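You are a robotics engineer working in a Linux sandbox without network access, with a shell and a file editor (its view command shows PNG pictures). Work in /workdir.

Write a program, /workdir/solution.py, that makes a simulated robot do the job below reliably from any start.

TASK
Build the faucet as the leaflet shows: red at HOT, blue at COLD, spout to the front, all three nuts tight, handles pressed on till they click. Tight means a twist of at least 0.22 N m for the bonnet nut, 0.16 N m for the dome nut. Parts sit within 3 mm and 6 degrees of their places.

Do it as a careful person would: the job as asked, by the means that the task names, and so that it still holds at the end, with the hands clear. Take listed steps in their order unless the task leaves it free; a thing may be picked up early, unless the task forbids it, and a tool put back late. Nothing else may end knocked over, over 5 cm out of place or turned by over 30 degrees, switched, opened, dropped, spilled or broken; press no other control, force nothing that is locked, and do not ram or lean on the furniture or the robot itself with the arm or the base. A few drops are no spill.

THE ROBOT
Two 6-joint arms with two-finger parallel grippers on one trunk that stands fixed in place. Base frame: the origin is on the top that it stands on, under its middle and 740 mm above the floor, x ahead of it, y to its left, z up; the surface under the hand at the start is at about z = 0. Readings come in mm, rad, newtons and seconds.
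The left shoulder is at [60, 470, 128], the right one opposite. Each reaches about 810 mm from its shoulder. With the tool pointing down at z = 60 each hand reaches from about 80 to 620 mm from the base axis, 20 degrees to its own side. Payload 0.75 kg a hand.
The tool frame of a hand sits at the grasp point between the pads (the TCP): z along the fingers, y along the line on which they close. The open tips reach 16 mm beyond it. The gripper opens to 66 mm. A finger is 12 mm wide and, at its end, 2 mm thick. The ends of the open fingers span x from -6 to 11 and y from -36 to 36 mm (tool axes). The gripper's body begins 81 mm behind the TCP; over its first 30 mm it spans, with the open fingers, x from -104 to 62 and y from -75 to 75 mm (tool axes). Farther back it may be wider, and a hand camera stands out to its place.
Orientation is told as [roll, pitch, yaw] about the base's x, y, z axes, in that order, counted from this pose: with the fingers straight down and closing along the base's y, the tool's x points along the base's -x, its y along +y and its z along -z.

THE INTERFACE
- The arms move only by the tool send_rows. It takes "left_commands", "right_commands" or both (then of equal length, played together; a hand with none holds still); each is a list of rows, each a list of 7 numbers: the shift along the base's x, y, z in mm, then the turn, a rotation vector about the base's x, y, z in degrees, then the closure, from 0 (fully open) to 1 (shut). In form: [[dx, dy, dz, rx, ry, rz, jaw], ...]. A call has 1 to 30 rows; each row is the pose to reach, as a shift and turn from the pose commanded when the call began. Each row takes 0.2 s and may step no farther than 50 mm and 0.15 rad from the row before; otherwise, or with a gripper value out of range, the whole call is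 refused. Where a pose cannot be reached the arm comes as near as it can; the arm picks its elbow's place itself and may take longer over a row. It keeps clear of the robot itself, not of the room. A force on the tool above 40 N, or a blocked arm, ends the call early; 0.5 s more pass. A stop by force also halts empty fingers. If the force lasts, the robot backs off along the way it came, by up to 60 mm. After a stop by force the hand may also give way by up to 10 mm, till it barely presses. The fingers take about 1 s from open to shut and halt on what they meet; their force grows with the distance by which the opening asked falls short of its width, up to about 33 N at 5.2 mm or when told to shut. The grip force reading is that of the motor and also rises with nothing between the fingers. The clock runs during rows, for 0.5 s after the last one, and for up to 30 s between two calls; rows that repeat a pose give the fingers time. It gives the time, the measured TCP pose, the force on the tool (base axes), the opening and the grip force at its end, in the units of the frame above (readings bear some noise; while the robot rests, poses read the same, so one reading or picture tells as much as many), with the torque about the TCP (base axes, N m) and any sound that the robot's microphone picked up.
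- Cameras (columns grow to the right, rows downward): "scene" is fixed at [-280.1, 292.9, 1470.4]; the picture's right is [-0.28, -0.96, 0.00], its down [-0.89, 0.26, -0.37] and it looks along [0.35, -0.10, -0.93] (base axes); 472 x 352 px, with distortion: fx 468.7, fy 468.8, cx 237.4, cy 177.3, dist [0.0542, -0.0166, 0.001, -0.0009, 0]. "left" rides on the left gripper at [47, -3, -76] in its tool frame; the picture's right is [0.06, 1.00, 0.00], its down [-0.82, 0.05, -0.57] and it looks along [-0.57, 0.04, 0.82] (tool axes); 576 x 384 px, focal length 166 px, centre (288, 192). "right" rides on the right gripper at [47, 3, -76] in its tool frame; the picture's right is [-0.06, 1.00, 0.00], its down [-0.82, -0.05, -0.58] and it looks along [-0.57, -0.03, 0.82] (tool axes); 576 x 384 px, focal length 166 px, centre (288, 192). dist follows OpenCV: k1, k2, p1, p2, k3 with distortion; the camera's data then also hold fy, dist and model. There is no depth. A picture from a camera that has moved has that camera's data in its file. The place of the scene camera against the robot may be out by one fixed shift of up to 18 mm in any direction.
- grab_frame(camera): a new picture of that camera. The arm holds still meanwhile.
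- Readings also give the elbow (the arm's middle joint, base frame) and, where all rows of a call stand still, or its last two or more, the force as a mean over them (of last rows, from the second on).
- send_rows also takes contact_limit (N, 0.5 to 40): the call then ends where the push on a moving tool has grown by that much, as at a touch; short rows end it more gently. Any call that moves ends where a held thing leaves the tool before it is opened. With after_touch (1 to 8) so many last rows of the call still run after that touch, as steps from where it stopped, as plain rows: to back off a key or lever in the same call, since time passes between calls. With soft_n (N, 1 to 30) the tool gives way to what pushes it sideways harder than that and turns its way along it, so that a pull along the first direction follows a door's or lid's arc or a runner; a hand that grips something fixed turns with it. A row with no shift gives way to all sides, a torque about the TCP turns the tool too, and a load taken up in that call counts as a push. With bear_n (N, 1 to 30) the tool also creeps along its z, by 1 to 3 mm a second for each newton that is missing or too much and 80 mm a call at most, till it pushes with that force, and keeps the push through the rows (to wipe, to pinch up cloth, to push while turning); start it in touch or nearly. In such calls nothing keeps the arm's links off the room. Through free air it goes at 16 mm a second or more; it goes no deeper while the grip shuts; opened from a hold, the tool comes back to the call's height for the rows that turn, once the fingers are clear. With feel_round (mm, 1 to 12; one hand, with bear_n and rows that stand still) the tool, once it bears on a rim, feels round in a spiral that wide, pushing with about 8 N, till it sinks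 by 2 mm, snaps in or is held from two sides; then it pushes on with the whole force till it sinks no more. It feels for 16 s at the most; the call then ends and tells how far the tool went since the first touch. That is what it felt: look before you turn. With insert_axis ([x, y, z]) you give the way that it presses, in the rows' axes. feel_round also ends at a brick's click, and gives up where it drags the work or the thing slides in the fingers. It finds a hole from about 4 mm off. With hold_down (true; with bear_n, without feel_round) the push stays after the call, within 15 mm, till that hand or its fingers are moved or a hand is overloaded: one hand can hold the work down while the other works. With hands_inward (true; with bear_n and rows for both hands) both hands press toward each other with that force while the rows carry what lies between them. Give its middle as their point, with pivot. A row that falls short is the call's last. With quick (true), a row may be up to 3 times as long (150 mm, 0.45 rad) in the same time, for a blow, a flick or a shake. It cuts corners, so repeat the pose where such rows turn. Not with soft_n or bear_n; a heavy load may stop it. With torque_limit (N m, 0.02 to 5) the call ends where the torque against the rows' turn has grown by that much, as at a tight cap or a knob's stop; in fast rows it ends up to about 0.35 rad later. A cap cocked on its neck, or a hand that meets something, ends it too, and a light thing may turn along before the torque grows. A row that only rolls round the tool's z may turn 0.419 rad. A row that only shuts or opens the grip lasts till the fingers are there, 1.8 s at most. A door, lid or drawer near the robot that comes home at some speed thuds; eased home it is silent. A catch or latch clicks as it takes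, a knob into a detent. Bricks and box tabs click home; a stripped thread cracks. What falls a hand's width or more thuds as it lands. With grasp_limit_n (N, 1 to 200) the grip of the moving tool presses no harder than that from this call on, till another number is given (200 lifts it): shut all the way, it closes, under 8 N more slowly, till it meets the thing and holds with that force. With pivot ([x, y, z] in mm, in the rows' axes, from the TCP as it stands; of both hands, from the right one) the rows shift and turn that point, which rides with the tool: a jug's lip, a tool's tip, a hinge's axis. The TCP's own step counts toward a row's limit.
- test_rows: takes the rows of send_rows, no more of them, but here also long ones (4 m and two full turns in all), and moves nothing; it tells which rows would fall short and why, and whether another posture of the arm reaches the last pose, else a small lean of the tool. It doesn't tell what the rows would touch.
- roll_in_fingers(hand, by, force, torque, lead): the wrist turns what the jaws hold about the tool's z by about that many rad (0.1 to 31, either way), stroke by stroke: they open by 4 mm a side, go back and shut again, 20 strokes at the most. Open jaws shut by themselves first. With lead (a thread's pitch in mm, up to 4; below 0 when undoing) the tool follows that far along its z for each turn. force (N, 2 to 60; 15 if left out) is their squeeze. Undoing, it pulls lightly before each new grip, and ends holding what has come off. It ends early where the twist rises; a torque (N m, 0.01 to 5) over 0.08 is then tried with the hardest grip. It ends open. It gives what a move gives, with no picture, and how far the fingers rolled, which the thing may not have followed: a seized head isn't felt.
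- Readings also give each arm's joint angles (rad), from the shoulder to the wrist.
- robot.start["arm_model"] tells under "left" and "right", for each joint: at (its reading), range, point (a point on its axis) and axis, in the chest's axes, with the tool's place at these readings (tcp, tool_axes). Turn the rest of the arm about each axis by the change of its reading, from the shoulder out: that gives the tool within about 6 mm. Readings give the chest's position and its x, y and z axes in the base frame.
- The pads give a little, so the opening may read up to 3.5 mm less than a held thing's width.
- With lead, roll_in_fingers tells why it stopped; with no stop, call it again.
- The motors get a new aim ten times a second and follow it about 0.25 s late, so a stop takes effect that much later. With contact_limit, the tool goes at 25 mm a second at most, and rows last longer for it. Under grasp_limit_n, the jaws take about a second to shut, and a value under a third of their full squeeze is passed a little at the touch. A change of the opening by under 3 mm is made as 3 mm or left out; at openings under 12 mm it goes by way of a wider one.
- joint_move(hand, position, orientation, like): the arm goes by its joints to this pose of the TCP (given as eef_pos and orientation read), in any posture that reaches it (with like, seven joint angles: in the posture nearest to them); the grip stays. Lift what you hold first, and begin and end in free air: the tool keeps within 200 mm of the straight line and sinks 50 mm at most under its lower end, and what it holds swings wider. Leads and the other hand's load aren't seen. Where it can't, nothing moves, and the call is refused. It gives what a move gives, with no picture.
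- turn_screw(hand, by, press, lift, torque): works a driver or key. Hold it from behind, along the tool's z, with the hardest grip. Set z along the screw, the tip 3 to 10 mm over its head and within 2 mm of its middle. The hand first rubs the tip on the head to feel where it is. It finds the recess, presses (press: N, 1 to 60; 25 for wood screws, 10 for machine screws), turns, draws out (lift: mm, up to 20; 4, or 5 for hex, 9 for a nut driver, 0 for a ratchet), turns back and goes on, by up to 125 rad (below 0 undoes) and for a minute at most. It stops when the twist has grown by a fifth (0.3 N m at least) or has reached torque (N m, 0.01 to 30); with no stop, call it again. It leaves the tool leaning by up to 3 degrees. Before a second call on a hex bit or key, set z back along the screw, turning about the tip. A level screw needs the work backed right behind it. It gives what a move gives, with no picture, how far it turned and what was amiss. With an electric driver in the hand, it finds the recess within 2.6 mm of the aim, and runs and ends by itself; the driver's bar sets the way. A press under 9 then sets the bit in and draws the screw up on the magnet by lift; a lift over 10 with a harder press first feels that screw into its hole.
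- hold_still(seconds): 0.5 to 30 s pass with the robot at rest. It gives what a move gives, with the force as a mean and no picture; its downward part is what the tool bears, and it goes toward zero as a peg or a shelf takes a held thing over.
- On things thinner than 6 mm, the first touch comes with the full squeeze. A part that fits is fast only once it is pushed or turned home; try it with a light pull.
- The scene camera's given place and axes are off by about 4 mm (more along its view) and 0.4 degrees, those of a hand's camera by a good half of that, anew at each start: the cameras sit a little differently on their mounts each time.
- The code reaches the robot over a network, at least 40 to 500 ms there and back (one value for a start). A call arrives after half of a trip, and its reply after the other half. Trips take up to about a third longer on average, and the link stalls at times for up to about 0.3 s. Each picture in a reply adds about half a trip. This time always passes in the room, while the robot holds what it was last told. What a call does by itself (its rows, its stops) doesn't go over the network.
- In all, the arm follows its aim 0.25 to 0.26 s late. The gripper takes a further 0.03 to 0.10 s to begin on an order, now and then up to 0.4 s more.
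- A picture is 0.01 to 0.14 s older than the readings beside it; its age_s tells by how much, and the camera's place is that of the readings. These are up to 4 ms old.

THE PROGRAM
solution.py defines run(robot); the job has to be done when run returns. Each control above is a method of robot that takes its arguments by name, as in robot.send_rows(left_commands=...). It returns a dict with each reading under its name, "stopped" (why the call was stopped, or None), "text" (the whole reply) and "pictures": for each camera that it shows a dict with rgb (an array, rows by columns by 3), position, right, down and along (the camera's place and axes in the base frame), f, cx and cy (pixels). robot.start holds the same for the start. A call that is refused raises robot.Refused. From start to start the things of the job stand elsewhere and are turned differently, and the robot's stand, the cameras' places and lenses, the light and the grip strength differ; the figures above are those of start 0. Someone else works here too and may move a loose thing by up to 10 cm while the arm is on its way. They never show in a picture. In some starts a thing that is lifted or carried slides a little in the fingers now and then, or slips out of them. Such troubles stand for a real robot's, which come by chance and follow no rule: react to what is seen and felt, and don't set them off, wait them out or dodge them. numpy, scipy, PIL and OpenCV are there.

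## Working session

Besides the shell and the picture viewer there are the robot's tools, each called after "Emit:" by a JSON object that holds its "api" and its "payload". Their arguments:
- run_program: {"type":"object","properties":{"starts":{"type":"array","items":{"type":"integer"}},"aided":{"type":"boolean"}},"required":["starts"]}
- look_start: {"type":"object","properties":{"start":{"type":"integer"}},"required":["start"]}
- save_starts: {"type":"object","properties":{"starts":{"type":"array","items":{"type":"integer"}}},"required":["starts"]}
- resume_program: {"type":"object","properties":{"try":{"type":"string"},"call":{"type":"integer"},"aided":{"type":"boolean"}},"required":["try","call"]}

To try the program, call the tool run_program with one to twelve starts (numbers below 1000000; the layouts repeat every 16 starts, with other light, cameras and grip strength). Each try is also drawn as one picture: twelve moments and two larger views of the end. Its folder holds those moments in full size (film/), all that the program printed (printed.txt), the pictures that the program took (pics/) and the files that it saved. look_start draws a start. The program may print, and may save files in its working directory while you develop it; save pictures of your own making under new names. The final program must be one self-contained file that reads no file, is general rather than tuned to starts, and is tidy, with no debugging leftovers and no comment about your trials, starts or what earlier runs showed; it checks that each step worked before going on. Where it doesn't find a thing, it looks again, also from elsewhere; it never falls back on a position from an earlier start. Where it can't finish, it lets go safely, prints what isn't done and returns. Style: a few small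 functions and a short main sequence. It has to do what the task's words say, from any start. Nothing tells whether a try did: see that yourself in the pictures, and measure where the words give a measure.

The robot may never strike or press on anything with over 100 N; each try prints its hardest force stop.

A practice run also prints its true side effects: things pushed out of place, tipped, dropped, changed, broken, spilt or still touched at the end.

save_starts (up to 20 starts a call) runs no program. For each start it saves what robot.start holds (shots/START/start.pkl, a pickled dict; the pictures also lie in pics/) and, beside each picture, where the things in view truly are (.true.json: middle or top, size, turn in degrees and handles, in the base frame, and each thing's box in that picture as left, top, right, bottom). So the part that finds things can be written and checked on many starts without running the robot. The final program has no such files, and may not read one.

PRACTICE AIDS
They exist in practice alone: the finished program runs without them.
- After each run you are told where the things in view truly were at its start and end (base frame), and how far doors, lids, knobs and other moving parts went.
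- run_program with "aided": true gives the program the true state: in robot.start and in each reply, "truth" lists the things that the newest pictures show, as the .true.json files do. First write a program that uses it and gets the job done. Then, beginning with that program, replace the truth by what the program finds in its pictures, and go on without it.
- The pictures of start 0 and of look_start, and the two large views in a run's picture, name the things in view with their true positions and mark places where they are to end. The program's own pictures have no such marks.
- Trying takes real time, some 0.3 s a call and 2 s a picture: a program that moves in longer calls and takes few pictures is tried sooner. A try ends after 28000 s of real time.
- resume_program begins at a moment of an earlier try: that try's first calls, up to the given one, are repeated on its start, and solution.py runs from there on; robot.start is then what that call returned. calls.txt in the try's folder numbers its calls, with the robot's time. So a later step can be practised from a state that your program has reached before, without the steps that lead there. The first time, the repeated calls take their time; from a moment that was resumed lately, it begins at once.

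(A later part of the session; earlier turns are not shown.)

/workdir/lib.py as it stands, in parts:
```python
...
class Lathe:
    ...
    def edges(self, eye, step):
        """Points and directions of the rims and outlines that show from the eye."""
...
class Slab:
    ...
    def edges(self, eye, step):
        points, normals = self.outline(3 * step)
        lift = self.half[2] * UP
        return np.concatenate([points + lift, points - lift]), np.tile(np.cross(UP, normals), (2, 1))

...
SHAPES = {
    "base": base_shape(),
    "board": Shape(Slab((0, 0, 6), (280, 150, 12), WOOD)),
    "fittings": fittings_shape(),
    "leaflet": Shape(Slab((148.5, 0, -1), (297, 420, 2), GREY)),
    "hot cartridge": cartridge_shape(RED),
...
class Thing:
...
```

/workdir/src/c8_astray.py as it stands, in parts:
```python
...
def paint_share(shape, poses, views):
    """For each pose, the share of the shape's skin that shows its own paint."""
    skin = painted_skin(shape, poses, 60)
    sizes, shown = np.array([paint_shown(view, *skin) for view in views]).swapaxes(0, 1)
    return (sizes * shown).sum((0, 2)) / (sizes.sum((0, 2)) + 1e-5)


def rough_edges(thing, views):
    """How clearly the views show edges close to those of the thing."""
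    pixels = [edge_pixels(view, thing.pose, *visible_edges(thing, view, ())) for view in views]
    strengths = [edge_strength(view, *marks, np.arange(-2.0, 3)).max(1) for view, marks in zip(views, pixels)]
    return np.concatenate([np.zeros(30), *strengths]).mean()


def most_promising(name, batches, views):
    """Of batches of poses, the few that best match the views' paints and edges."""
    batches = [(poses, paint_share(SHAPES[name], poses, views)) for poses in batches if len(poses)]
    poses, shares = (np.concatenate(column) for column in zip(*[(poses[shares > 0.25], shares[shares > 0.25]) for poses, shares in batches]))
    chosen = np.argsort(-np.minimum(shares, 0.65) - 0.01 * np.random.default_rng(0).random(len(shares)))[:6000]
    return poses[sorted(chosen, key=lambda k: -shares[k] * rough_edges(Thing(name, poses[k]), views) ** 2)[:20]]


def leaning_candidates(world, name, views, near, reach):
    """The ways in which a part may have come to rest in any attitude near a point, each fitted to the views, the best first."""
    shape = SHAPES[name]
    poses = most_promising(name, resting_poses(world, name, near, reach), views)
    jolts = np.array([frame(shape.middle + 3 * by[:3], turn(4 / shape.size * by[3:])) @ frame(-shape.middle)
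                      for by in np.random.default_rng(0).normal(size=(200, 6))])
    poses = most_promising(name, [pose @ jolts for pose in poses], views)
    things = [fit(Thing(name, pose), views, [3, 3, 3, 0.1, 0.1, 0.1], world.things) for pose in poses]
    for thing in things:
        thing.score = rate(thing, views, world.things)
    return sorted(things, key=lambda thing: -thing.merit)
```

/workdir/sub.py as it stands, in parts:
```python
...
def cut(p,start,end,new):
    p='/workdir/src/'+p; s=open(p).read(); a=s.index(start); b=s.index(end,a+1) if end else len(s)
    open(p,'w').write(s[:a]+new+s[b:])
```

```bash
cd /workdir && cat src/a_geometry.py src/b_arm.py src/d_tour.py rec.py toss.py
```

```text
"""Builds the kitchen faucet of the leaflet with two arms and their hand cameras.

Lengths are in mm, angles in rad, poses are 4 x 4 matrices in the robot's base frame.
"""
import copy
import itertools
from collections import Counter
from contextlib import suppress
from dataclasses import dataclass
from functools import cached_property, lru_cache, partial

import cv2
import numpy as np
from scipy.optimize import least_squares
from scipy.spatial import KDTree
from scipy.spatial.transform import Rotation

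UP = np.array([0.0, 0.0, 1.0])
DOWN = np.diag([-1.0, 1.0, -1.0])


class Trouble(Exception):
    """A step did not work as planned."""


class Lost(Exception):
    """The job cannot go on."""


def must(stop):
    if stop:
        raise Trouble(stop)


# ---------------------------------------------------------------- geometry

def frame(at=(0, 0, 0), axes=None):
    pose = np.eye(4)
    pose[:3, 3] = at
    if axes is not None:
        pose[:3, :3] = axes
    return pose


def turn(vector):
    return cv2.Rodrigues(np.array(vector, float))[0]


def turn_vector(axes):
    return Rotation.from_matrix(axes).as_rotvec()


def turn_y(angle):
    c, s = np.cos(angle), np.sin(angle)
    return np.array([[c, 0, s], [0, 1, 0], [-s, 0, c]])


def turn_z(angle):
    c, s = np.cos(angle), np.sin(angle)
    return np.array([[c, -s, 0], [s, c, 0], [0, 0, 1]])


def mean_frame(poses):
    poses = np.array(poses)
    return frame(poses[:, :3, 3].mean(0), Rotation.from_matrix(poses[:, :3, :3]).mean().as_matrix())


def apply(pose, points):
    return np.asarray(points, float) @ pose[:3, :3].T + pose[:3, 3]


def shifted(pose, by):
    return frame(by) @ pose


def unit(v):
    return v / np.maximum(np.linalg.norm(v, axis=-1, keepdims=True), 1e-9)


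def wrap(angle, period=2 * np.pi):
    return (angle + period / 2) % period - period / 2


def heading(v):
    return np.arctan2(v[1], v[0])


def plane_grid(origin, across, up, width, height):
    columns, rows = np.meshgrid(np.arange(width), np.arange(height))
    return np.array(origin) + columns[..., None] * np.array(across) + rows[..., None] * np.array(up)


def hand_pose(at, roll, pitch, yaw):
    """Tool pose from angles in degrees, counted from fingers straight down."""
    return frame(at, Rotation.from_euler("xyz", [roll, pitch, yaw], degrees=True).as_matrix() @ DOWN)


# -------------------------------------------------------------- kinematics

SHOULDERS = {"left": np.array([60.0, 470.0, 128.0]), "right": np.array([60.0, -470.0, 128.0])}
UPPER_ARM = np.array([59.55, 0.0, 300.0])
FOREARM, HAND_LENGTH = 300.0, 199.75
JOINT_LOW = np.array([-2.9, -1.7, 0.3, -2.9, 0.2, -2.95])
JOINT_HIGH = np.array([2.9, 1.17, 3.02, 2.9, 2.12, 2.95])
STRETCHED = 0.5


def elbow_at(side, q):
    return SHOULDERS[side] + turn_z(q[0]) @ turn_y(q[1]) @ UPPER_ARM


def forward(side, q):
    axes = turn_z(q[0]) @ turn_y(q[1] + q[2])
    wrist = elbow_at(side, q) + FOREARM * axes[:, 2]
    axes = axes @ turn_z(q[3]) @ turn_y(q[4]) @ turn_z(q[5])
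    return frame(wrist + HAND_LENGTH * axes[:, 2], axes)


def inverse(side, pose):
    """Joint angles for a tool pose, elbow up; a pose out of reach gives the stretched arm."""
    wrist = pose[:3, 3] - HAND_LENGTH * pose[:3, 2] - SHOULDERS[side]
    upper, bend = np.linalg.norm(UPPER_ARM), np.arctan2(UPPER_ARM[0], UPPER_ARM[2])
    span = min(np.linalg.norm(wrist), upper + FOREARM - 1e-6)
    inner = np.arccos((upper ** 2 + span ** 2 - FOREARM ** 2) / (2 * upper * span))
    knee = np.arccos((upper ** 2 + FOREARM ** 2 - span ** 2) / (2 * upper * FOREARM))
    q = [heading(wrist), np.arctan2(np.hypot(*wrist[:2]), wrist[2]) - inner - bend, np.pi - knee + bend]
    rest = (turn_z(q[0]) @ turn_y(q[1] + q[2])).T @ pose[:3, :3]
    return np.array(q + [heading(rest[:, 2]), np.arccos(np.clip(rest[2, 2], -1, 1)), np.arctan2(rest[2, 1], -rest[2, 0])])


def within_limits(q):
    return bool(np.all(q > JOINT_LOW) and np.all(q < JOINT_HIGH))


# --------------------------------------------------------------------- arm

OPEN = 66.0
FRICTION = np.array([2.5, 11.0, 5.0, 2.5, 2.8, 3.0]) * 1e-3
DEADBAND = np.array([1.2, 2.5, 2.0, 3.0, 3.0, 5.0]) * 1e-3


def droop(q):
    """How far the joints hang from their orders under the arm's weight."""
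    return np.array([0.0, 2 + 20 * np.sin(q[1]), 1.5, 0.0, 9.5, 0.0]) * 1e-3


class Arm:
    """One arm, moved in true poses: it allows for its joints' zero errors, sag and friction."""

    def __init__(self, robot, side):
        self.robot, self.side, self.reply = robot, side, robot.start
        self.errors = np.zeros(12)
        self.mount = np.linalg.inv(self.read_pose()) @ camera_frame(robot.start["pictures"][side])
        self.sag, self.friction = np.array([0, 0.005, 0, 0, 0, 0]), FRICTION.copy()
        self.closure, self.clicked, self.setbacks = 0.0, False, []
        self.table_tint = self.white = self.wall = None
        self.resume_from_here()
        self.order = inverse(side, frame(self.reading("eef_pos"), DOWN))

    def reading(self, name):
        return self.reply[f"{self.side}_{name}"]

    def read_pose(self):
        return hand_pose(self.reading("eef_pos"), *np.degrees(self.reading("orientation")))

    def true_mount(self):
        return frame(self.errors[6:9]) @ self.mount @ frame(axes=turn(self.errors[9:]))

    @property
    def gap(self):
        return self.reading("finger_gap")

    @property
    def shut(self):
        return self.closure == 1

    @property
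    def joints(self):
        return self.measured + self.errors[:6]

    @property
    def pose(self):
        return forward(self.side, self.joints)

    @property
    def planned(self):
        return self.aim + self.errors[:6]

    @property
    def goal(self):
        return forward(self.side, self.planned)

    @property
    def lag(self):
        """How far the tool stands above where it was sent."""
        return self.pose[2, 3] - self.goal[2, 3]

    @property
    def twist(self):
        return abs(self.reading("ft_torque")[2])

    @property
    def push(self):
        return self.reading("contact_force")[2]

    def look(self):
        view = View(self, self.robot.grab_frame(camera=self.side)["pictures"][self.side])
        self.measured = view.joints
        self.robot.seen(view)  #dev
        return view

    def resume_from_here(self):
        self.measured = self.aim = inverse(self.side, self.read_pose())
        self.order, self.way = self.measured - droop(self.measured), np.zeros(6)

    def send(self, orders, **options):
        """Plays joint orders as rows. Returns why the robot stopped, or None."""
        start = forward(self.side, self.order)
        poses = [forward(self.side, order) for order in orders]
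        rows = [[*(pose[:3, 3] - start[:3, 3]), *np.degrees(turn_vector(pose[:3, :3] @ start[:3, :3].T)), self.closure]
                for pose in poses]
        self.reply = self.robot.send_rows(**{f"{self.side}_commands": rows}, **options)
        self.order, self.measured = orders[-1], inverse(self.side, self.read_pose())
        self.clicked |= any(sound in str(self.reply.get("heard")) for sound in ("click", "snap"))
        stop = self.reply["stopped"] or next((key for key in self.reply if "out of reach" in key), None)
        if stop:
            self.resume_from_here()
        return stop

    def follow(self, path, rest=1, firm=True, **options):
        """Runs through true joint vectors. A firm arm leads each moving joint by its friction."""
        orders, reached = [self.order], self.measured
        for q in path:
            self.aim = q - self.errors[:6]
            moving = (np.abs(self.aim - reached) > DEADBAND) | (not firm)
            self.way = np.where(moving, np.sign(self.aim - reached) * firm, self.way)
            reached = np.where(moving, self.aim, reached)
            order = np.where(moving, self.aim - droop(q) - self.sag + self.way * self.friction, orders[-1])
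            count = int(rows_between(forward(self.side, orders[-1]), forward(self.side, order)) / 1.35) + 1
            orders += list(np.linspace(orders[-1], order, count + 1)[1:])
        orders = orders[1:] + orders[-1:] * rest
        while orders:
            start, count = forward(self.side, self.order), 1
            while count < min(30, len(orders)) and angle_between(forward(self.side, orders[count]), start) < 2.9:
                count += 1
            stop = self.send(orders[:count], **options)
            if stop:
                return stop
            orders = orders[count:]
        return None

    def swing(self, q):
        """Goes to a posture through free air by turning all joints evenly, starting afresh after a stop."""
        for _ in range(4):
            stop = self.follow(joint_path(self.side, self.planned, q), rest=2) or self.check_step()
            if not stop:
                break
        return stop

    def check_step(self):
        """In free air, takes up the orders anew if the tool rests far from where it was sent. Tells if so."""
        if np.linalg.norm((self.pose - self.goal)[:3, 3]) < 16:
            return None
        self.resume_from_here()
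        return "the arm is out of step with its orders"

    def slide(self, pose, step=25.0, **options):
        """Goes to a pose along a straight line, unless that swings the elbow against the wall."""
        path = straight_path(self.side, self.goal, pose, step)
        room = self.wall.distance(np.array([elbow_at(self.side, q) for q in (self.planned, *path)]))
        if room.min() < min(room[0] - 2, 55):
            return "the elbow would touch the wall"
        return self.follow(path, **options)

    def roll(self, angle, step=0.13, **options):
        """Turns the last joint alone."""
        start = self.planned
        rolls = np.linspace(start[5], angle, int(abs(angle - start[5]) / step) + 2)[1:]
        return self.follow([np.r_[start[:5], roll] for roll in rolls], **options)

    def learn(self):
        """Takes the joints' present lag, in free air, as a lesson on their sag and friction."""
        surprise = (self.measured - self.order - droop(self.measured) - self.sag + self.way * self.friction) * np.abs(self.way)
        self.sag = self.sag + 0.4 * surprise
        self.friction = np.clip(self.friction - 0.12 * surprise * self.way, 0.5 * FRICTION, 2 * FRICTION)

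    def settle(self, tolerance=0.9, rounds=5):
        """Nudges the joints until the tool rests where it was sent."""
        for _ in range(rounds):
            self.learn()
            miss = self.goal[:3, 3] - self.pose[:3, 3]
            if np.linalg.norm(miss * [1, 1, 0.4]) < tolerance:
                break
            self.follow([self.planned])

    def set_gap(self, gap):
        self.closure = float(np.clip(1 - gap / OPEN, 0, 1))
        return self.send([self.order] * 2)


def angle_between(a, b):
    return np.linalg.norm(turn_vector(a[:3, :3] @ b[:3, :3].T))


def rows_between(a, b):
    return max(np.linalg.norm(a[:3, 3] - b[:3, 3]) / 35, angle_between(a, b) / 0.105)


def joint_path(side, start, end):
    """Postures from start to end, close enough together to be rows."""
    poses = [forward(side, q) for q in np.linspace(start, end, 9)]
    return list(np.linspace(start, end, int(8 * max(map(rows_between, poses, poses[1:]))) + 2)[1:])


def straight_path(side, start, end, step):
    shift, spin = end[:3, 3] - start[:3, 3], turn_vector(end[:3, :3] @ start[:3, :3].T)
    count = int(max(np.linalg.norm(shift) / step, np.linalg.norm(spin) / 0.1)) + 1
    return [inverse(side, frame(start[:3, 3] + t * shift, turn(t * spin) @ start[:3, :3]))
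            for t in np.arange(1, count + 1) / count]


TOURS = {
    "left": [((330, 490, 250), 0, 12, 0), ((480, 460, 240), 0, 0, 10), ((440, 400, 240), -10, -12, -15),
             ((430, 330, 250), 12, 0, -110), ((480, 200, 250), 8, -10, 10), ((370, 70, 240), -10, 0, 55),
             ((200, 140, 230), 10, 0, -120), ((200, 260, 230), 0, 5, 0), ((350, 250, 220), -12, 0, -25),
             ((330, 450, 250), -8, 0, 70)],
    "right": [((540, -190, 230), 0, -15, 5), ((450, -60, 240), 10, -18, 50), ((290, -30, 230), -8, -8, 10),
              ((190, -130, 220), 0, 0, 45), ((190, -170, 230), 0, 0, 170), ((330, -130, 230), 12, 0, 140),
              ((480, -150, 230), -12, -12, 80), ((380, -190, 220), 10, 0, 15)],
}
PARKED = {"left": hand_pose((330, 440, 270), 0, 0, 0), "right": hand_pose((350, -430, 270), 0, 0, 0)}


def tour(arm, rise):
    views = []
    for stop in TOURS[arm.side]:
        must(arm.swing(inverse(arm.side, shifted(hand_pose(*stop), rise * UP))))
        views.append(arm.look())
    must(arm.swing(inverse(arm.side, PARKED[arm.side])))
    arm.mount = mean_frame([np.linalg.inv(view.read_pose) @ view.reported for view in views])
    arm.table_tint = table_tint(views)
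    arm.white = white_level(views)
    return views


def table_tint(views):
    grid = plane_grid([120, 300, 0], [0, -10, 0], [10, 0, 0], 50, 38).reshape(-1, 3)
    tints = np.concatenate([view.sample(view.tints(), grid[view.sample(view.free, grid) > 0]) for view in views])
    tint = np.median(tints, axis=0)
    for _ in range(4):
        tint = np.median(tints[np.linalg.norm(tints - tint, axis=1) < 0.06], axis=0)
    return tint


def white_level(views):
    """How much bluer than the table the colourless things are in this light."""
    a, b = np.concatenate([view.tints()[::4, ::4][view.free[::4, ::4] > 0] - view.arm.table_tint for view in views]).T
    return np.median((b - a)[(b - a > 0.17) & (np.abs(a + b) < 0.06)])




import pickle as _pk, time as _time, traceback as _tb
np.set_printoptions(precision=1,suppress=True,linewidth=200)
_REC=None; _OUT=[]
def _say(*a): _OUT.append(' '.join(map(str,a)))
class Recorder:
    def __init__(s, robot):
        s.robot=robot; s.start=robot.start; s.Refused=robot.Refused; s.log=[]; s.notes=[]
    def __getattr__(s, name):
        def call(**kw):
            r=getattr(s.robot,name)(**kw); s.log.append((name,kw,{**r,'text':'','pictures':{k:{**p,'rgb':None} for k,p in r.get('pictures',{}).items()}}))
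            if name=='send_rows':
                x=[l for l in r['text'].split('\n') if 'out of reach' in l or not l.startswith(('left','right','chest','t:','stops so far','hardest press'))]
                if x: _say(f'#{len(s.log)}  !!',*x)
            return r
        return call
    def seen(s,view): view.call=len(s.log); view.truth=s.log[-1][2].get('truth',[])
    def note(s,*a): s.notes.append((len(s.log),)+a)
    def dump(s):
        _pk.dump(dict(start=s.start,log=s.log,notes=s.notes),open('log.pkl','wb')); open('trace.txt','w').write('\n'.join(_OUT)+'\n')
def _true(view,th):
    n={'base':'faucet base','spout':'swivel spout'}.get(th.name,th.name)
    T=[t for t in view.truth if t['name']==n]
    if not T: return ''
    t=min(T,key=lambda t:np.linalg.norm(t['centre']-th.middle))
    return f" true-seen {t['centre']-th.middle} foot {t['foot_top_z'][0]:.0f} tilt {t['tilt']:.0f} yaw {t['yaw']:.0f}"
def trace(tag,*a):
    r=_REC; h=f'#{len(r.log)} {tag}:'
    if isinstance(a[0],View):
        v,th=a; r.note('fit',tag,v.call,th.name,th.pose.copy(),th.score)
        x=f" hand {apply(np.linalg.inv(v.tool),th.at)}" if tag=='held' else ''
        _say(h,th.name,th.at,f'tilt {np.degrees(tilt(th.axis)):.0f} yaw {np.degrees(heading(th.pose[:3,0])):.1f} score %.2f/%.2f'%tuple(th.score)+x+_true(v,th))
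    elif isinstance(a[0],Arm):
        m=a[0]; p,c=m.pose,m.goal
        _say(h,p[:3,3],'miss',p[:3,3]-c[:3,3],'F',np.array(m.reading('contact_force')),'Tz %.2f q6 %.2f gap'%(m.reading('ft_torque')[2],m.joints[5]),m.gap,*(np.round(x,2) for x in a[1:]))
    elif tag=='move':
        m=a[1]; _say('\n'+h,a[0],m.take.arm.side,'cost %.1f'%m.cost,'at',m.take.tool[:3,3],'to',m.goal.at,'tilts %.0f %.0f'%tuple(np.degrees(tilt(-g.tool[:3,2])) for g in (m.take,m.put)),'cpu %.0f'%_time.process_time())
    elif tag=='found':
        if len(r.log)>42:
            _say(h,a[0],*[f'{t.at} tilt {np.degrees(tilt(t.axis)):.0f} %.2f/%.2f'%tuple(t.score)+_true(a[2],t) for t in a[1]] or ['none',[(t['centre'],t['tilt']) for t in a[2].truth if t['name'].endswith(a[0])]])
            for t in a[1]: r.note('fit',tag,a[2].call,t.name,t.pose.copy(),t.score)
    elif tag=='survey':
        w=a[0]
        for m in w.arms: r.note('errors',m.side,m.errors.copy(),m.mount.copy())
        r.note('things',[(t.name,t.pose.copy()) for t in w.things])
        _say(h,'base',w.base.at,[(t.name,round(float(np.prod(t.score)),2)) for t in w.loose])
    else: _say(h,*a)
_run=run
def run(robot):
    global _REC
    _REC=Recorder(robot)
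    try: _run(_REC)
    except Exception: print(_tb.format_exc()[-1500:]); _say(_tb.format_exc())
    finally:
        import resource; _say('peak MB',resource.getrusage(0).ru_maxrss//1024,'cpu %.0f'%_time.process_time()); _REC.dump()


_rng=None
def toss(world,move,held):
    arm=move.take.arm; near=_rng.random()<NEAR
    for k in range(300):
        at=np.r_[world.base.at[:2]+_rng.uniform(-110,110,2),_rng.uniform(100,170)] if near else np.r_[_rng.uniform(170,480),_rng.uniform(-150,380),_rng.uniform(70,130)]
        if not near and world.depth(np.array([at*[1,1,0]+5*UP]))[0]<45: continue
        pose=frame(at,turn_z(_rng.uniform(-3,3))@turn_y(_rng.uniform(*ANG)*_rng.choice([-1,1]))@DOWN)
        q=posture(arm.side,pose)
        if q is not None and room_around(world,arm.side,[q],66,held).min()>10: break
    travel(world,arm,pose,held); arm.set_gap(OPEN); arm.set_gap(0)
    _say('TOSS',held.name,at,'tilt %.0f'%np.degrees(tilt(pose[:3,:3]@held.axis)))
    raise Trouble('tossed')
NEAR=0.25; ANG=(0.6,1.9)
def _run(robot):
    global _rng, put_on
    _rng=np.random.default_rng(int(abs(robot.start['left_eef_pos'][0]*10)))
    world=get_bearings([Arm(robot,'left'),Arm(robot,'right')]); done=[]
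    def put_on(world,move,held):
        done.append(1); set_down(world,way_out(world,held.moved(np.eye(4)),move.take),held)
    for name,x in [STEPS[k] for k in ORDER]:
        goal=place_of(world,name,x); done.clear()
        try:
            part=max((p for p in world.loose if p.name==name),key=lambda p:p.at[1]); move=plan_move(world,part,goal)
            carry(world,part,move,toss)
        except Trouble as t: _say('first',name,t)
        try:
            for k in range(6):
                try: bring(world,goal)
                except Trouble as t: trace('mishap',name,t)
                if done: break
        except Lost as t: _say('LOST',t)
        print(name,'ok' if done else 'FAILED'); _say('RESULT',name,bool(done))
    withdraw(world)
ORDER=[9,4,8,2]
```

```bash
cd /workdir && cat src/c0_view.py src/c1_shapes.py src/c2_models.py
```

```text
# ---------------------------------------------------------------- pictures

RED, BLUE, BRASS, GREY, WOOD, TABLE, OTHER = range(7)
CHROME = GREY + 6
# Corners of one finger: tool x, distance outward from its pad, tool z.
FINGER = np.array([(-1.6, -0.2, 15), (8.8, -0.2, 15.8), (8.8, 2, 15.8), (-22, 4.5, -45), (26, 7, -38), (25, 26, -38),
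                   (29, 26, -48), (-20, 6, -68), (22, 45, -68), (-20, 90, -68)])
# The outline that an open finger shows to its hand's camera, in the tool frame.
FINGER_OUTLINE = np.array([(19.72, 55.4, -38), (8.55, 33.33, 15.38), (-1.13, 32.95, 14.5), (-19.04, 37.52, -40)])


class View:
    """A hand camera's picture, with the camera's place corrected by its arm's calibration."""

    def __init__(self, arm, picture):
        self.arm, self.rgb, self.gap = arm, picture["rgb"], arm.gap
        self.focal = picture["f"]
        self.centre = np.array([picture["cx"], picture["cy"]]) - 0.5
        self.reported, self.read_pose = camera_frame(picture), arm.read_pose()
        self.locate()

    def locate(self):
        self.joints = inverse(self.arm.side, self.reported @ np.linalg.inv(self.arm.mount))
        self.tool = forward(self.arm.side, self.joints + self.arm.errors[:6])
        self.camera = self.tool @ self.arm.true_mount()
        self.eye = self.camera[:3, 3]

    @cached_property
    def free(self):
        return self.clear_of_fingers(1)

    def logs(self):
        return np.log(cv2.GaussianBlur(self.rgb.astype(np.float32), (0, 0), 0.6) + 20)

    def tints(self):
        logs = self.logs()
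        return logs[..., ::2] - logs[..., 1:2]

    @cached_property
    def paints(self):
        """How much each pixel looks like each paint, judged against the table's colour."""
        a, b = np.moveaxis(cv2.GaussianBlur(self.tints(), (0, 0), 0.5) - self.arm.table_tint, 2, 0)
        red, blue, brass = ramp(np.minimum(a, a + b), 0.1, 0.22), ramp(b, 0.29, 0.39), ramp(-a - b, 0.14, 0.22)
        plain = (1 - red) * (1 - blue) * (1 - brass)
        grey = plain * ramp((b - a) / self.arm.white, 0.48, 0.76)
        wood = (plain - grey) * ramp(-a - b, 0.025, 0.055)
        return packed([red, blue, brass, grey, wood, plain - grey - wood])

    @cached_property
    def slopes(self):
        logs = self.logs()
        return packed([cv2.Scharr(logs, -1, *order, scale=1 / 32) for order in ((1, 0), (0, 1))])

    def project(self, points):
        local = (np.asarray(points) - self.eye) @ self.camera[:3, :3]
        return self.centre + self.focal * local[..., :2] / np.maximum(local[..., 2:], 1e-3)

    def local_rays(self, pixels):
        flat = (np.asarray(pixels, float) - self.centre) / self.focal
        return unit(np.concatenate([flat, np.ones_like(flat[..., :1])], axis=-1))

    def sample(self, image, points):
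        return read_pixels(image, self.project(points))

    def clear_of_fingers(self, margin):
        mask = np.ones(self.rgb.shape[:2], np.uint8)
        for sign in (-1, 1):
            corners = self.project(apply(self.tool, (FINGER + [0, self.gap / 2, 0]) * [1, sign, 1]))
            cv2.fillConvexPoly(mask, cv2.convexHull(np.round(corners).astype(np.int32)), 0)
        mask[-25:] = 0
        return cv2.erode(mask, np.ones((2 * margin + 1,) * 2), borderValue=0)


def ramp(x, low, high):
    return np.clip((x - low) / (high - low), 0, 1)


def camera_frame(picture):
    axes = np.array([picture["right"], picture["down"], picture["along"]]).T
    return frame(picture["position"], Rotation.from_matrix(axes).as_matrix())


def packed(layers):
    """Layers of a picture in fixed point, which read_pixels undoes."""
    return (np.dstack(layers) * 8192).astype(np.int16)


def read_pixels(image, pixels):
    flat = np.clip(pixels, -9, 9999).astype(np.float32).reshape(-1, 2)
    padded = np.resize(flat, (len(flat) // 512 + 1, 512, 2))
    values = cv2.remap(image, padded, None, cv2.INTER_LINEAR).reshape(-1, *image.shape[2:])
    values = values[:len(flat)].reshape(*pixels.shape[:-1], *image.shape[2:])
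    return values / np.float32(8192) if image.dtype == np.int16 else values


# ------------------------------------------------------------------ shapes

class Lathe:
    """A solid of revolution. The profile lists (radius, height, paint of the next face) anticlockwise."""

    def __init__(self, profile, pose=None):
        self.pose = np.eye(4) if pose is None else pose
        self.back = np.linalg.inv(self.pose)
        self.corners = np.array([p[:2] for p in profile], float)
        self.paints = np.array([p[2] for p in profile])
        self.sides = np.roll(self.corners, -1, axis=0) - self.corners
        self.normals = unit(self.sides[:, ::-1] * [1, -1])
        self.real = self.corners[:, 0] + self.corners[:, 0] + self.sides[:, 0] > 0
        self.low = self.corners[:, 1].min() - 8
        self.field = self.distance_field()

    def distance_field(self):
        width, height = (4 * (self.corners.max(0) - [0, self.low] + 8)).astype(int)
        solid = np.zeros((height, width), np.uint8)
        cv2.fillPoly(solid, [np.round(4 * (self.corners - [0, self.low])).astype(np.int32)], 1)
        inside, outside = (cv2.distanceTransform(m, cv2.DIST_L2, cv2.DIST_MASK_PRECISE) for m in (solid, 1 - solid))
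        return (outside - np.maximum(inside - 1, 0)) / 4

    def distance(self, points):
        p = apply(self.back, points)
        r, z = 4 * np.hypot(p[..., 0], p[..., 1]), 4 * (p[..., 2] - self.low)
        row, column = np.clip(z, 0, len(self.field) - 1), np.minimum(r, self.field.shape[1] - 1)
        return self.field[(row + 0.5).astype(int), (column + 0.5).astype(int)] + np.hypot(r - column, z - row) / 4

    def edges(self, eye, step):
        """Points and directions of the rims and outlines that show from the eye."""
        eye = apply(self.back, eye)
        points, directions = [], []
        for k, (r, z) in enumerate(self.corners):
            before, after = self.normals[k - 1], self.normals[k]
            if r > 0:
                out = circle(max(int(6.3 * r / step), 8))
                sight = np.column_stack([out @ eye - r, np.full(len(out), eye[2] - z)])
                sharp = before @ after < 0.75 or self.paints[k - 1] != self.paints[k]
                keep = ((sight @ before > 0) != (sight @ after > 0)) | (sharp & (sight @ after > 0))
                points.append(r * out[keep] + z * UP)
                directions.append(np.cross(UP, out[keep]))
            cosine = (after[0] * r - after[1] * (eye[2] - z)) / max(after[0] * np.hypot(*eye[:2]), 1e-6)
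            if self.real[k] and after[0] > 0.05 and abs(cosine) < 1:
                along = self.corners[k] + np.outer(midpoints(np.linalg.norm(self.sides[k]), step), self.sides[k])
                for sign in (-1, 1):
                    out = turn_z(heading(eye) + sign * np.arccos(cosine))[:, 0]
                    points.append(along @ [out, UP])
                    directions.append(np.tile(unit(self.sides[k] @ [out, UP]), (len(along), 1)))
        return apply(self.pose, np.concatenate(points)), np.concatenate(directions) @ self.pose[:3, :3].T

    def skin(self, step):
        """Points spread over the surface, with their normals and paints."""
        rows = []
        for corner, side, normal, paint in zip(*(a[self.real] for a in (self.corners, self.sides, self.normals, self.paints))):
            for r, z in corner + np.outer(midpoints(np.linalg.norm(side), step), side):
                out = circle(max(int(6.3 * r / step), 3))
                rows.append(np.column_stack([r * out + z * UP, normal[0] * out + normal[1] * UP, np.full(len(out), paint)]))
        rows = np.concatenate(rows)
        return apply(self.pose, rows[:, :3]), rows[:, 3:6] @ self.pose[:3, :3].T, rows[:, 6].astype(int)


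class Slab:
    """An upright block, with its ends rounded by the given radius."""

    def __init__(self, centre, size, paint=OTHER, radius=0.0):
        self.centre, self.half, self.paint, self.radius = np.array(centre, float), np.array(size) / 2, paint, radius

    def distance(self, points):
        d = np.abs(points - self.centre) - self.half + [self.radius, self.radius, 0]
        flat = np.linalg.norm(np.maximum(d[..., :2], 0), axis=-1) + np.minimum(d[..., :2].max(-1), 0) - self.radius
        return np.hypot(np.maximum(flat, 0), np.maximum(d[..., 2], 0)) + np.minimum(np.maximum(flat, d[..., 2]), 0)

    def outline(self, step):
        points, normals = [], []
        for k in range(4):
            axes = turn_z(k * np.pi / 2)
            a, b = np.abs(self.half @ axes)[:2] - self.radius
            for t in midpoints(2 * b, step) if b else []:
                points.append(axes @ [a + self.radius, b * (2 * t - 1), 0])
                normals.append(axes[:, 0])
            for t in midpoints(1.57 * self.radius, step) if self.radius else []:
                normals.append(axes @ turn_z(t * np.pi / 2)[:, 0])
                points.append(axes @ [a, b, 0] + self.radius * normals[-1])
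        return np.array(points) + self.centre, np.array(normals)

    def edges(self, eye, step):
        points, normals = self.outline(3 * step)
        lift = self.half[2] * UP
        return np.concatenate([points + lift, points - lift]), np.tile(np.cross(UP, normals), (2, 1))

    def skin(self, step):
        x, y = np.meshgrid(*((2 * midpoints(2 * h, 3 * step) - 1) * h for h in self.half[:2]))
        top = self.centre + np.column_stack([x.ravel(), y.ravel(), np.full(x.size, self.half[2])])
        top = top[self.distance(top) < 0.1]
        return top, np.tile(UP, (len(top), 1)), np.full(len(top), self.paint)


class Shape:
    """Solids joined into one rigid thing."""

    def __init__(self, *solids):
        self.solids = solids
        points, normals, paints = (np.concatenate(a) for a in zip(*(solid.skin(2.5) for solid in solids)))
        outer = self.distance(points + 0.6 * normals) > 0.2
        self.points, self.normals, self.paints = points[outer], normals[outer], paints[outer]
        self.middle = (points.min(0) + points.max(0)) / 2
        self.size = np.linalg.norm(points - self.middle, axis=1).max()

    def distance(self, points):
        return np.min([solid.distance(points) for solid in self.solids], axis=0)

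    def edges(self, eye, step):
        return (np.concatenate(a) for a in zip(*(solid.edges(eye, step) for solid in self.solids)))


def circle(count):
    angles = (np.arange(count) + 0.5) * 2 * np.pi / count
    return np.column_stack([np.cos(angles), np.sin(angles), np.zeros(count)])


def midpoints(length, step):
    count = max(round(length / step), 1)
    return (np.arange(count) + 0.5) / count


def rod(start, end, radius, paint):
    start, end = np.array(start, float), np.array(end, float)
    length = np.linalg.norm(end - start)
    profile = [(0, 0, paint), (radius, 0, paint), (radius, length, paint), (0, length, paint)]
    return Lathe(profile, frame(start, swivel(UP, end - start)))


def swivel(a, b):
    """The shortest turn from one direction to another."""
    return Rotation.align_vectors([b], [a])[0].as_matrix()


# ------------------------------------------------- the things of the job

SEAT_SPACING = 101.6
PIPE = unit(np.array([123.0, 0.0, 55.0]))


def cartridge_shape(paint):
    return Shape(Lathe([(0, 0, paint), (7.5, 0, paint), (8.5, 1, paint), (8.5, 17, BRASS), (11, 17, BRASS), (11, 19, BRASS),
                        (8, 19, paint), (8, 32, paint), (7, 33, paint), (3.8, 33, BRASS), (3.8, 48, BRASS), (3, 49, BRASS),
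                        (0, 49, BRASS)]))


def handle_shape(paint):
    hub = Lathe([(4, 0, paint), (10, 0, paint), (11, 8, paint), (11, 25, paint), (10.3, 26, paint), (9.3, 26, GREY), (0, 26, OTHER),
                 (0, 14, OTHER), (4, 14, OTHER)])
    spoke = [(0, 9, paint), (3.6, 9, paint), (3.6, 21, paint), (5, 24, paint), (5, 26.5, paint), (3.5, 29, paint), (0, 30, paint)]
    return Shape(hub, *(Lathe(spoke, frame(20 * UP, turn_z(k * np.pi / 2) @ turn_y(np.pi / 2))) for k in range(4)))


def base_shape():
    seat = [(0, 55, BRASS), (12, 55, BRASS), (12, 64, BRASS), (13.3, 65, BRASS), (13.3, 73.5, BRASS), (12, 75, BRASS),
            (9.5, 75, BRASS), (9.3, 60, BRASS), (0, 60, BRASS)]
    post = [(0, 55, GREY), (21.5, 55, GREY), (21.5, 66, GREY), (12, 66, BRASS), (12, 113, BRASS), (10.5, 115, BRASS),
            (8, 115, BRASS), (8, 124.5, BRASS), (6.5, 126, BRASS), (0, 126, BRASS)]
    return Shape(Slab((0, 0, 20), (300, 110, 40), WOOD), Slab((0, 0, 50), (262, 58, 20), GREY, 29), Lathe(post),
                 *(Lathe(seat, frame((x, 0, 0))) for x in (-SEAT_SPACING, SEAT_SPACING)),
                 *(rod((x, -42, 39), (x, -42, 40.3), 6.8, paint) for x, paint in ((-124.7, RED), (124.7, BLUE))))


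def spout_shape():
    hub = Lathe([(12.3, 0, CHROME), (19.5, 0, CHROME), (19.5, 43, CHROME), (12.3, 43, OTHER)])
    bends = [(15, 0, 21.5), (53, 0, 25.5), (176, 0, 80.5), (186, 0, 79), (190.5, 0, 70), (190.5, 0, 56)]
    return Shape(hub, *(rod(a, b, 8.2, CHROME) for a, b in zip(bends, bends[1:])), rod((190.5, 0, 38), (190.5, 0, 57), 10.8, CHROME))


def fittings_shape():
    """The sockets, bars and pegs on the parts board."""
    socket = [(9, 12, WOOD), (12.5, 12, WOOD), (12.5, 22, WOOD), (9, 22, WOOD)]
    return Shape(*(Lathe(socket, frame((x, -35, 0))) for x in (-9, 67)), *(Slab((x, -35, 16), (6, 30, 8), WOOD) for x in (-99, -81)),
                 rod((100, 38, 12), (100, 38, 40), 11.5, WOOD), rod((-90, 38, 12), (-90, 38, 50), 9, WOOD))


SHAPES = {
    "base": base_shape(),
    "board": Shape(Slab((0, 0, 6), (280, 150, 12), WOOD)),
    "fittings": fittings_shape(),
    "leaflet": Shape(Slab((148.5, 0, -1), (297, 420, 2), GREY)),
    "hot cartridge": cartridge_shape(RED),
    "cold cartridge": cartridge_shape(BLUE),
    "bonnet nut": Shape(Lathe([(13.5, 0, BRASS), (16.6, 0, BRASS), (16.6, 15, BRASS), (16, 16, BRASS), (8.5, 16, OTHER),
                               (8.5, 13, OTHER), (13.5, 13, OTHER)])),
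    "bell cover": Shape(Lathe([(18.3, 0, CHROME), (25.5, 0, CHROME), (25.5, 2.5, CHROME), (23, 8, CHROME), (21, 20, CHROME),
                               (18.5, 28, CHROME), (8.5, 28, OTHER), (8.5, 23, OTHER), (18.3, 23, OTHER)])),
    "bearing ring": Shape(Lathe([(12.4, 0, GREY), (19.5, 0, GREY), (19.5, 4, GREY), (12.4, 4, GREY)])),
    "spout": spout_shape(),
    "dome nut": Shape(Lathe([(8, 0, CHROME), (19, 0, CHROME), (19, 13, CHROME), (18, 16, GREY), (13, 19.7, GREY),
                             (0, 22, OTHER), (0, 13, OTHER), (8, 13, OTHER)])),
    "hot handle": handle_shape(RED),
    "cold handle": handle_shape(BLUE),
}
```

```bash
cd /workdir && cat src/c4_fit.py src/c5_find.py; cat /tmp/gs.py dbg.py
```

```text
# ----------------------------------------------------------- model fitting

SIGHT_STEPS = np.geomspace(1.2, 130, 24)


@dataclass(eq=False)
class Thing:
    name: str
    pose: np.ndarray
    shape: Shape = None
    score: tuple = (0.0, 0.0)

    def __post_init__(self):
        self.shape = self.shape or SHAPES[self.name]

    @property
    def at(self):
        return self.pose[:3, 3]

    @property
    def axis(self):
        return self.pose[:3, 2]

    @property
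    def middle(self):
        return apply(self.pose, self.shape.middle)

    @property
    def merit(self):
        return self.score[0] ** 2 * self.score[1]

    def moved(self, pose):
        return Thing(self.name, pose, self.shape)

    def distance(self, points):
        return self.shape.distance((points - self.at) @ self.pose[:3, :3])


def in_sight(view, points, things):
    """Which points the view shows, unhidden by the fingers or the things."""
    seen = view.sample(view.free, points) > 0
    for thing in things:
        rays = unit(view.eye - points)
        along = np.maximum(((thing.middle - points) * rays).sum(1), 0)
        near = seen & (np.linalg.norm(points + along[:, None] * rays - thing.middle, axis=1) < thing.shape.size)
        if near.any():
            depth = thing.distance(points[near, None] + rays[near, None] * SIGHT_STEPS[:, None])
            seen[near] = (depth.min(1) > -0.25) & (thing.distance(points[near]) > -0.4)
    return seen


def visible_edges(thing, view, others):
    step = np.clip(np.linalg.norm(thing.middle - view.eye) / 70, 1.2, 4)
    points, directions = thing.shape.edges(apply(np.linalg.inv(thing.pose), view.eye), step)
    seen = in_sight(view, apply(thing.pose, points), [thing, *others])
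    return points[seen], directions[seen]


def edge_pixels(view, pose, points, directions):
    """Where edges lie in the picture, and their normals there."""
    pixels = view.project(apply(pose, points))
    return pixels, unit(view.project(apply(pose, points + 0.1 * directions)) - pixels)[:, ::-1] * [1, -1]


def edge_strength(view, pixels, normals, offsets):
    """How clearly the picture has an edge with these normals, 0 to 1, at offsets along them."""
    slopes = read_pixels(view.slopes, pixels[:, None] + offsets[:, None] * normals[:, None])
    n = normals[:, None, None].astype(np.float32)
    across = ((slopes[..., :3] * n[..., 0] + slopes[..., 3:] * n[..., 1]) ** 2).sum(-1)
    strength = np.sqrt(np.maximum(across - 2 * ((slopes ** 2).sum(-1) - across), 0))
    return strength / (strength + 0.04)


def edge_clearness(view, pose, points, directions):
    """For each point of a model's edges, how clearly the picture has that edge."""
    return edge_strength(view, *edge_pixels(view, pose, points, directions), np.array([-0.7, 0, 0.7])).max(1)


def nearest_edges(view, pixels, normals, reach):
    """For each model point, the offset to the picture's best edge nearby, and that edge's strength."""
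    offsets = np.arange(-2 * reach - 1, 2 * reach + 1.01, 0.5)
    strength = edge_strength(view, pixels, normals, offsets)
    before, here, after = strength[:, :-2], strength[:, 1:-1], strength[:, 2:]
    merit = here * ((here > before) & (here >= after)) * np.exp(-0.25 * (offsets[1:-1] / reach) ** 2)
    best = np.arange(len(pixels)), merit.argmax(1)
    refine = 0.25 * (after - before)[best] / np.maximum((2 * here - before - after)[best], 1e-4)
    return offsets[1:-1][best[1]] + np.clip(refine, -0.3, 0.3), merit[best]


def fit(thing, views, spread, others=(), pivot=None, reaches=(3, 2, 1.2, 0.8)):
    """Moves a thing until its edges lie on those of the pictures.

    The spread tells how far it may shift along, and turn about, each axis of the pivot frame."""
    pivot = frame(thing.middle) if pivot is None else pivot
    basis = np.kron(np.eye(2), pivot[:3, :3]) * spread
    start, centre, x = thing, pivot[:3, 3], np.zeros(6)
    for reach in reaches:
        edges = [visible_edges(thing, view, others) for view in views]
        for _ in range(2):
            rows, misses, weights = [np.zeros((0, 6))], [[]], [[]]
            for view, (points, directions) in zip(views, edges):
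                if len(points) > 5:
                    pixels, normals = edge_pixels(view, thing.pose, points, directions)
                    miss, weight = nearest_edges(view, pixels, normals, reach)
                    world = apply(thing.pose, points)
                    pull = np.column_stack([((view.project(world + 0.1 * e) - pixels) * normals).sum(1) * 10 for e in np.eye(3)])
                    rows.append(np.hstack([pull, np.cross(world - centre, pull)]) @ basis)
                    misses.append(miss)
                    weights.append(weight ** 2)
            rows, misses, weights = map(np.concatenate, (rows, misses, weights))
            step = np.zeros(6)
            for _ in range(5):
                weighted = rows.T * weights / (1 + ((misses - rows @ step) / (0.5 * reach)) ** 2)
                step = np.linalg.solve(weighted @ rows + np.eye(6), weighted @ misses - x)
            x += step
            twist = basis @ x
            thing = start.moved(frame(centre + twist[:3], turn(twist[3:])) @ frame(-centre) @ start.pose)
    return thing


# ---------------------------------------------------------- finding things

CELL = 2.0
GRID = plane_grid([-40, -360, 0], [0, CELL, 0], [CELL, 0, 0], 560, 380)


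def paint_map(views, height):
    """The paints that the views show on a level plane; the nearest view counts most."""
    strips = []
    for points in np.array_split(GRID + height * UP, 20):
        total, weights = 0, 1e-6
        for view in views:
            pixels = view.project(points)
            weight = read_pixels(view.free, pixels) * (4e4 / ((points - view.eye) ** 2).sum(-1)) ** 1.5
            total, weights = total + read_pixels(view.paints, pixels) * weight[..., None], weights + weight
        strips.append((total / weights[..., None]).astype(np.float16))
    return np.concatenate(strips)


level_map = lru_cache(8)(paint_map)


def disc(radius):
    size = 2 * int(radius / CELL) + 1
    return cv2.getStructuringElement(cv2.MORPH_ELLIPSE, (size, size))


def patches(layer, radius):
    """Middles of the round patches in a map, the clearest first."""
    inner, outer = (cv2.filter2D(layer.astype(np.float32), -1, disc(r) / disc(r).sum()) for r in (radius, 1.42 * radius + 3))
    contrast = np.pad((inner - outer)[10:-10, 10:-10], 10)
    peaks = (contrast == cv2.dilate(contrast, disc(12))) & (contrast > 0.04)
    return GRID[peaks][np.argsort(-contrast[peaks])]


def painted_skin(shape, poses, count):
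    """Points of the skin whose paint is known, in each pose, with their normals and paints."""
    painted = np.flatnonzero(shape.paints != OTHER)
    chosen = painted[(np.arange(count) * 0.618 % 1 * len(painted)).astype(int)]
    turned = np.swapaxes(poses[:, :3, :3], 1, 2)
    return shape.points[chosen] @ turned + poses[:, None, :3, 3], shape.normals[chosen] @ turned, shape.paints[chosen]


def paint_shown(view, points, normals, paints):
    """How large each skin point is in the view, and how much it has its paint. Chrome is grey where it mirrors the room."""
    pixels, rays = view.project(points), view.eye - points
    distance = np.linalg.norm(rays, axis=-1)
    facing = (rays * normals).sum(-1) / distance
    telling = (paints != CHROME) | (2 * facing * normals[..., 2] - rays[..., 2] / distance > 0.1)
    size = np.maximum(facing, 0) * telling * read_pixels(view.free, pixels) / distance ** 2
    return size, read_pixels(view.paints, pixels)[:, np.arange(len(paints)), paints % 6]


def likeness(shape, poses, views, count):
    """For each pose, how much more of the shape's skin shows its own paint than does not."""
    skin = painted_skin(shape, poses, count)
    return sum((size * (shown - 0.4)).sum(1) for size, shown in (paint_shown(view, *skin) for view in views))


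def likeliest(name, poses, views, count=200):
    poses = np.array(poses)
    chunks = np.array_split(poses, len(poses) * count // 20000 + 1)
    return Thing(name, poses[np.argmax(np.concatenate([likeness(SHAPES[name], chunk, views, count) for chunk in chunks]))])


def rate(thing, views, others=()):
    """How clearly the views show the thing's edges and its paints, each from 0 to 1."""
    edges, paints = np.array([0, 4e-5]), np.array([0, 1e-5])
    skin = painted_skin(thing.shape, thing.pose[None], 400)
    for view in views:
        points, directions = visible_edges(thing, view, others)
        if len(points) > 5:
            clearness = edge_clearness(view, thing.pose, points, directions)
            edges += np.array([clearness.sum(), len(points)]) / np.sum((view.eye - thing.middle) ** 2)
        size, shown = paint_shown(view, *skin)
        size = size[0] * in_sight(view, skin[0][0] + 0.3 * skin[1][0], [thing, *others])
        paints += [size @ shown[0], size.sum()]
    return edges[0] / edges[1], paints[0] / paints[1]


def best_rated(things, views, others):
    for thing in things:
        thing.score = rate(thing, views, others)
    return max(things, key=lambda thing: thing.merit)


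def fit_resting(starts, views, spread, others, may_lean):
    """The best fit of a part from some poses at rest. The spout's mirroring edges must show another lean plainly."""
    kept = best_rated([fit(start, views, spread, others) for start in starts], views, others)
    if not may_lean:
        return kept
    free = best_rated([fit(start, views, np.add(spread, [0, 0, 1.4, 0.1, 0.1, 0]), others) for start in (kept, starts[0])], views, others)
    free.score = free.score[0] - 0.07 * (free.name == "spout"), free.score[1]
    return max(kept, free, key=lambda thing: thing.merit)


def best_views(views, point, others=(), count=5):
    """The nearest views that have a point in sight."""
    seeing = [view for view in views if in_sight(view, np.array([point], float), others)[0]]
    return sorted(seeing, key=lambda view: np.linalg.norm(view.eye - point))[:count]


def spread_out(pose, reach, step, yaws):
    """The pose shifted over a square and turned by each of the yaws, in degrees."""
    shifts = np.arange(-reach, reach + 0.1, step)
    return [frame(pose[:3, 3] + [x, y, 0], turn_z(np.radians(yaw)) @ pose[:3, :3])
            for x in shifts for y in shifts for yaw in yaws]


def find_large(name, poses, views):
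    thing = likeliest(name, poses, views)
    thing = likeliest(name, spread_out(thing.pose, 12, 4, (-4, -2, 0, 2, 4)), views, 600)
    return fit(thing, views, [8, 8, 1, 0, 0, 0.06], reaches=(4, 3, 2, 1.2))


def find_base(views):
    seats = patches(paint_map(views, 72)[..., BRASS], 14)[:25]
    poses = [frame((a + b) / 2, turn_z(heading(b - a))) for a, b in itertools.combinations(seats, 2)
             if abs(np.linalg.norm(b - a) - 2 * SEAT_SPACING) < 16]
    if not poses:
        raise Trouble("the base is not in sight")
    base = find_large("base", poses, views)
    dots = apply(base.pose, [(x, y, 40) for y in (-42, 42) for x in (-124.7, 124.7)])
    shown = sum(view.sample(view.paints, dots) * in_sight(view, dots + UP, [base])[:, None] for view in views)
    if shown[0, RED] + shown[1, BLUE] < shown[3, RED] + shown[2, BLUE]:
        base = base.moved(base.pose @ frame(axes=turn_z(np.pi)))
    return base


def find_board(views):
    places = patches(paint_map(views, 12)[..., WOOD], 80)[:3]
    board = find_large("board", [p for at in places for p in spread_out(frame(at), 60, 20, range(0, 180, 10))], views)
    return max(board, board.moved(board.pose @ frame(axes=turn_z(np.pi))), key=lambda way: rate(Thing("fittings", way.pose), views)[0])


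def find_leaflet(views):
    return find_large("leaflet", spread_out(frame((520, 170, 0), turn_y(np.radians(-62.5))), 120, 15, (-5, 0, 5)), views)


@dataclass
class Look:
    """How a part shows from above in one of the ways it can rest."""
    paint: int
    spot: tuple
    radius: float
    yaws: int = 1
    lean: tuple = (0, 0, 0)  # degrees about z, then x, then y


def cartridge_looks(paint):
    return [Look(paint, (0, 0, 26), 10), Look(paint, (0, 0, 16), 12, 24, (0, 0, 104)), Look(paint, (0, 0, 16), 12, 24, (0, 0, 74))]


def handle_looks(paint):
    return [Look(paint, (0, 0, 21), 26, 36), Look(paint, (0, 0, 16), 26, 36, (0, 0, 180)), Look(paint, (0, 0, 18), 20, 36, (45, 0, 58))]


SPOUT_NOD = 12.5  # degrees by which the spout leans when it stands on its hub and its nozzle
LOOKS = {
    "spout": [*(Look(GREY, (0, 0, 43), 19, 120, (0, 0, nod)) for nod in (0, SPOUT_NOD, 17)),
              Look(GREY, (0, 0, 21), 20, 120, (0, 90, 2.5)), Look(GREY, (0, 0, 21), 20, 120, (0, -90, 2.5))],
    "hot handle": handle_looks(RED),
    "cold handle": handle_looks(BLUE),
    "hot cartridge": cartridge_looks(RED),
    "cold cartridge": cartridge_looks(BLUE),
    "bonnet nut": [Look(BRASS, (0, 0, 14), 17), Look(BRASS, (0, 0, 2), 17, 1, (0, 0, 180)), Look(BRASS, (0, 0, 8), 13, 24, (0, 0, 90))],
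    "bearing ring": [Look(GREY, (0, 0, 4), 20)],
    "bell cover": [Look(GREY, (0, 0, 28), 19), Look(GREY, (0, 0, 2), 25, 1, (0, 0, 180)), Look(GREY, (0, 0, 12), 18, 24, (0, 0, 101))],
    "dome nut": [Look(GREY, (0, 0, 18), 17), Look(GREY, (0, 0, 0), 19, 1, (0, 0, 180)), Look(GREY, (0, 0, 9), 14, 24, (0, 0, 90))],
}


from dbg import *
import time,resource
w,views,D=world_of('026_143')
for n in('hot cartridge','cold cartridge','bonnet nut','bonnet nut','bell cover','bell cover','bearing ring'): drop(w,n)
w.place_base(w.base.moved(frame((221.1,57.2,0),turn_z(np.radians(-177)))))
w.mounted=[place_of(w,n,x) for n,x in STEPS[:6]]
vs=[v for v in views if v.call in(385,387,389)]
for n in('bearing ring','dome nut','bell cover','bonnet nut','hot handle','cold cartridge','spout'):
    t=time.time(); T=leaning_candidates(w,n,vs,np.array([221,57,66.]),110)
    print(n,'t %.0f'%(time.time()-t),resource.getrusage(0).ru_maxrss//1024,*[f'{th.middle} {np.degrees(tilt(th.axis)):.0f} %.2f/%.2f %.2f;'%(*th.score,th.merit) for th in T[:9:4]],flush=True)
"""world of a run at some call, from truth + survey notes"""
from off import *
import lib
lib.trace=lambda *a:None
def world_of(run):
    D,arms,views=replay(run.replace('_','_start'))
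    th=[n for n in D['notes'] if n[1]=='things'][0][2]
    T=[Thing(n,p.copy()) for n,p in th]
    w=World([arms['left'],arms['right']],views[:18],T[0],T[1]); w.loose=T[4:]
    return w,views,D
def drop(w,name,near=None):
    ps=[p for p in w.loose if p.name==name]
    w.loose.remove(max(ps,key=lambda p:p.at[1]))
```

```bash
cd /workdir && cp -r src bak/src10 && cat sub.py f.sh && python3 - <<'E'
from sub import *
cut('c8_astray.py','def most_promising','def leaning_candidates','''def most_promising(name, batches, views):
    """Of batches of poses, the few that best match the views' paints and edges."""
    poses, shares, chance = np.zeros((0, 4, 4)), np.zeros(0), np.random.default_rng(0)
    for batch in filter(len, batches):
        poses, shares = np.concatenate([poses, batch]), np.r_[shares, paint_share(SHAPES[name], batch, views)]
        if len(poses) > 12000:
            kept = np.argsort(-np.minimum(shares, 0.65) - 0.01 * chance.random(len(shares)))[:6000]
            poses, shares = poses[kept], shares[kept]
    merits = [share > 0.25 and share * rough_edges(Thing(name, pose), views) ** 2 for pose, share in zip(poses, shares)]
    return poses[np.argsort(merits)[-20:]]


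''')
E
cat src/c8_astray.py | sed -n 30,60p
```

```text
def sub(p,*pairs):
    p='/workdir/src/'+p; s=open(p).read()
    for a,b in zip(pairs[::2],pairs[1::2]):
        assert s.count(a)==1,(p,s.count(a),a); s=s.replace(a,b)
    open(p,'w').write(s)
def cut(p,start,end,new):
    p='/workdir/src/'+p; s=open(p).read(); a=s.index(start); b=s.index(end,a+1) if end else len(s)
    open(p,'w').write(s[:a]+new+s[b:])
# f <run> <fromcall> <tocall> [width]
f () { awk -v a=$2 -v b=$3 '{n=substr($1,2)+0; if(substr($1,1,1)=="#") c=n; if(c>=a&&c<=b) print}' runs/${1/_/_start}/trace.txt | grep -v '!! hardest press' | sed 's/score //; s/true-seen/ts/' | cut -c1-${4:-170}; }
    """How clearly the views show edges close to those of the thing."""
    pixels = [edge_pixels(view, thing.pose, *visible_edges(thing, view, ())) for view in views]
    strengths = [edge_strength(view, *marks, np.arange(-2.0, 3)).max(1) for view, marks in zip(views, pixels)]
    return np.concatenate([np.zeros(30), *strengths]).mean()


def most_promising(name, batches, views):
    """Of batches of poses, the few that best match the views' paints and edges."""
    poses, shares, chance = np.zeros((0, 4, 4)), np.zeros(0), np.random.default_rng(0)
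    for batch in filter(len, batches):
        poses, shares = np.concatenate([poses, batch]), np.r_[shares, paint_share(SHAPES[name], batch, views)]
        if len(poses) > 12000:
            kept = np.argsort(-np.minimum(shares, 0.65) - 0.01 * chance.random(len(shares)))[:6000]
            poses, shares = poses[kept], shares[kept]
    merits = [share > 0.25 and share * rough_edges(Thing(name, pose), views) ** 2 for pose, share in zip(poses, shares)]
    return poses[np.argsort(merits)[-20:]]


def leaning_candidates(world, name, views, near, reach):
    """The ways in which a part may have come to rest in any attitude near a point, each fitted to the views, the best first."""
    shape = SHAPES[name]
    poses = most_promising(name, resting_poses(world, name, near, reach), views)
    jolts = np.array([frame(shape.middle + 3 * by[:3], turn(4 / shape.size * by[3:])) @ frame(-shape.middle)
                      for by in np.random.default_rng(0).normal(size=(200, 6))])
    poses = most_promising(name, [pose @ jolts for pose in poses], views)
    things = [fit(Thing(name, pose), views, [3, 3, 3, 0.1, 0.1, 0.1], world.things) for pose in poses]
    for thing in things:
        thing.score = rate(thing, views, world.things)
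    return sorted(things, key=lambda thing: -thing.merit)
```

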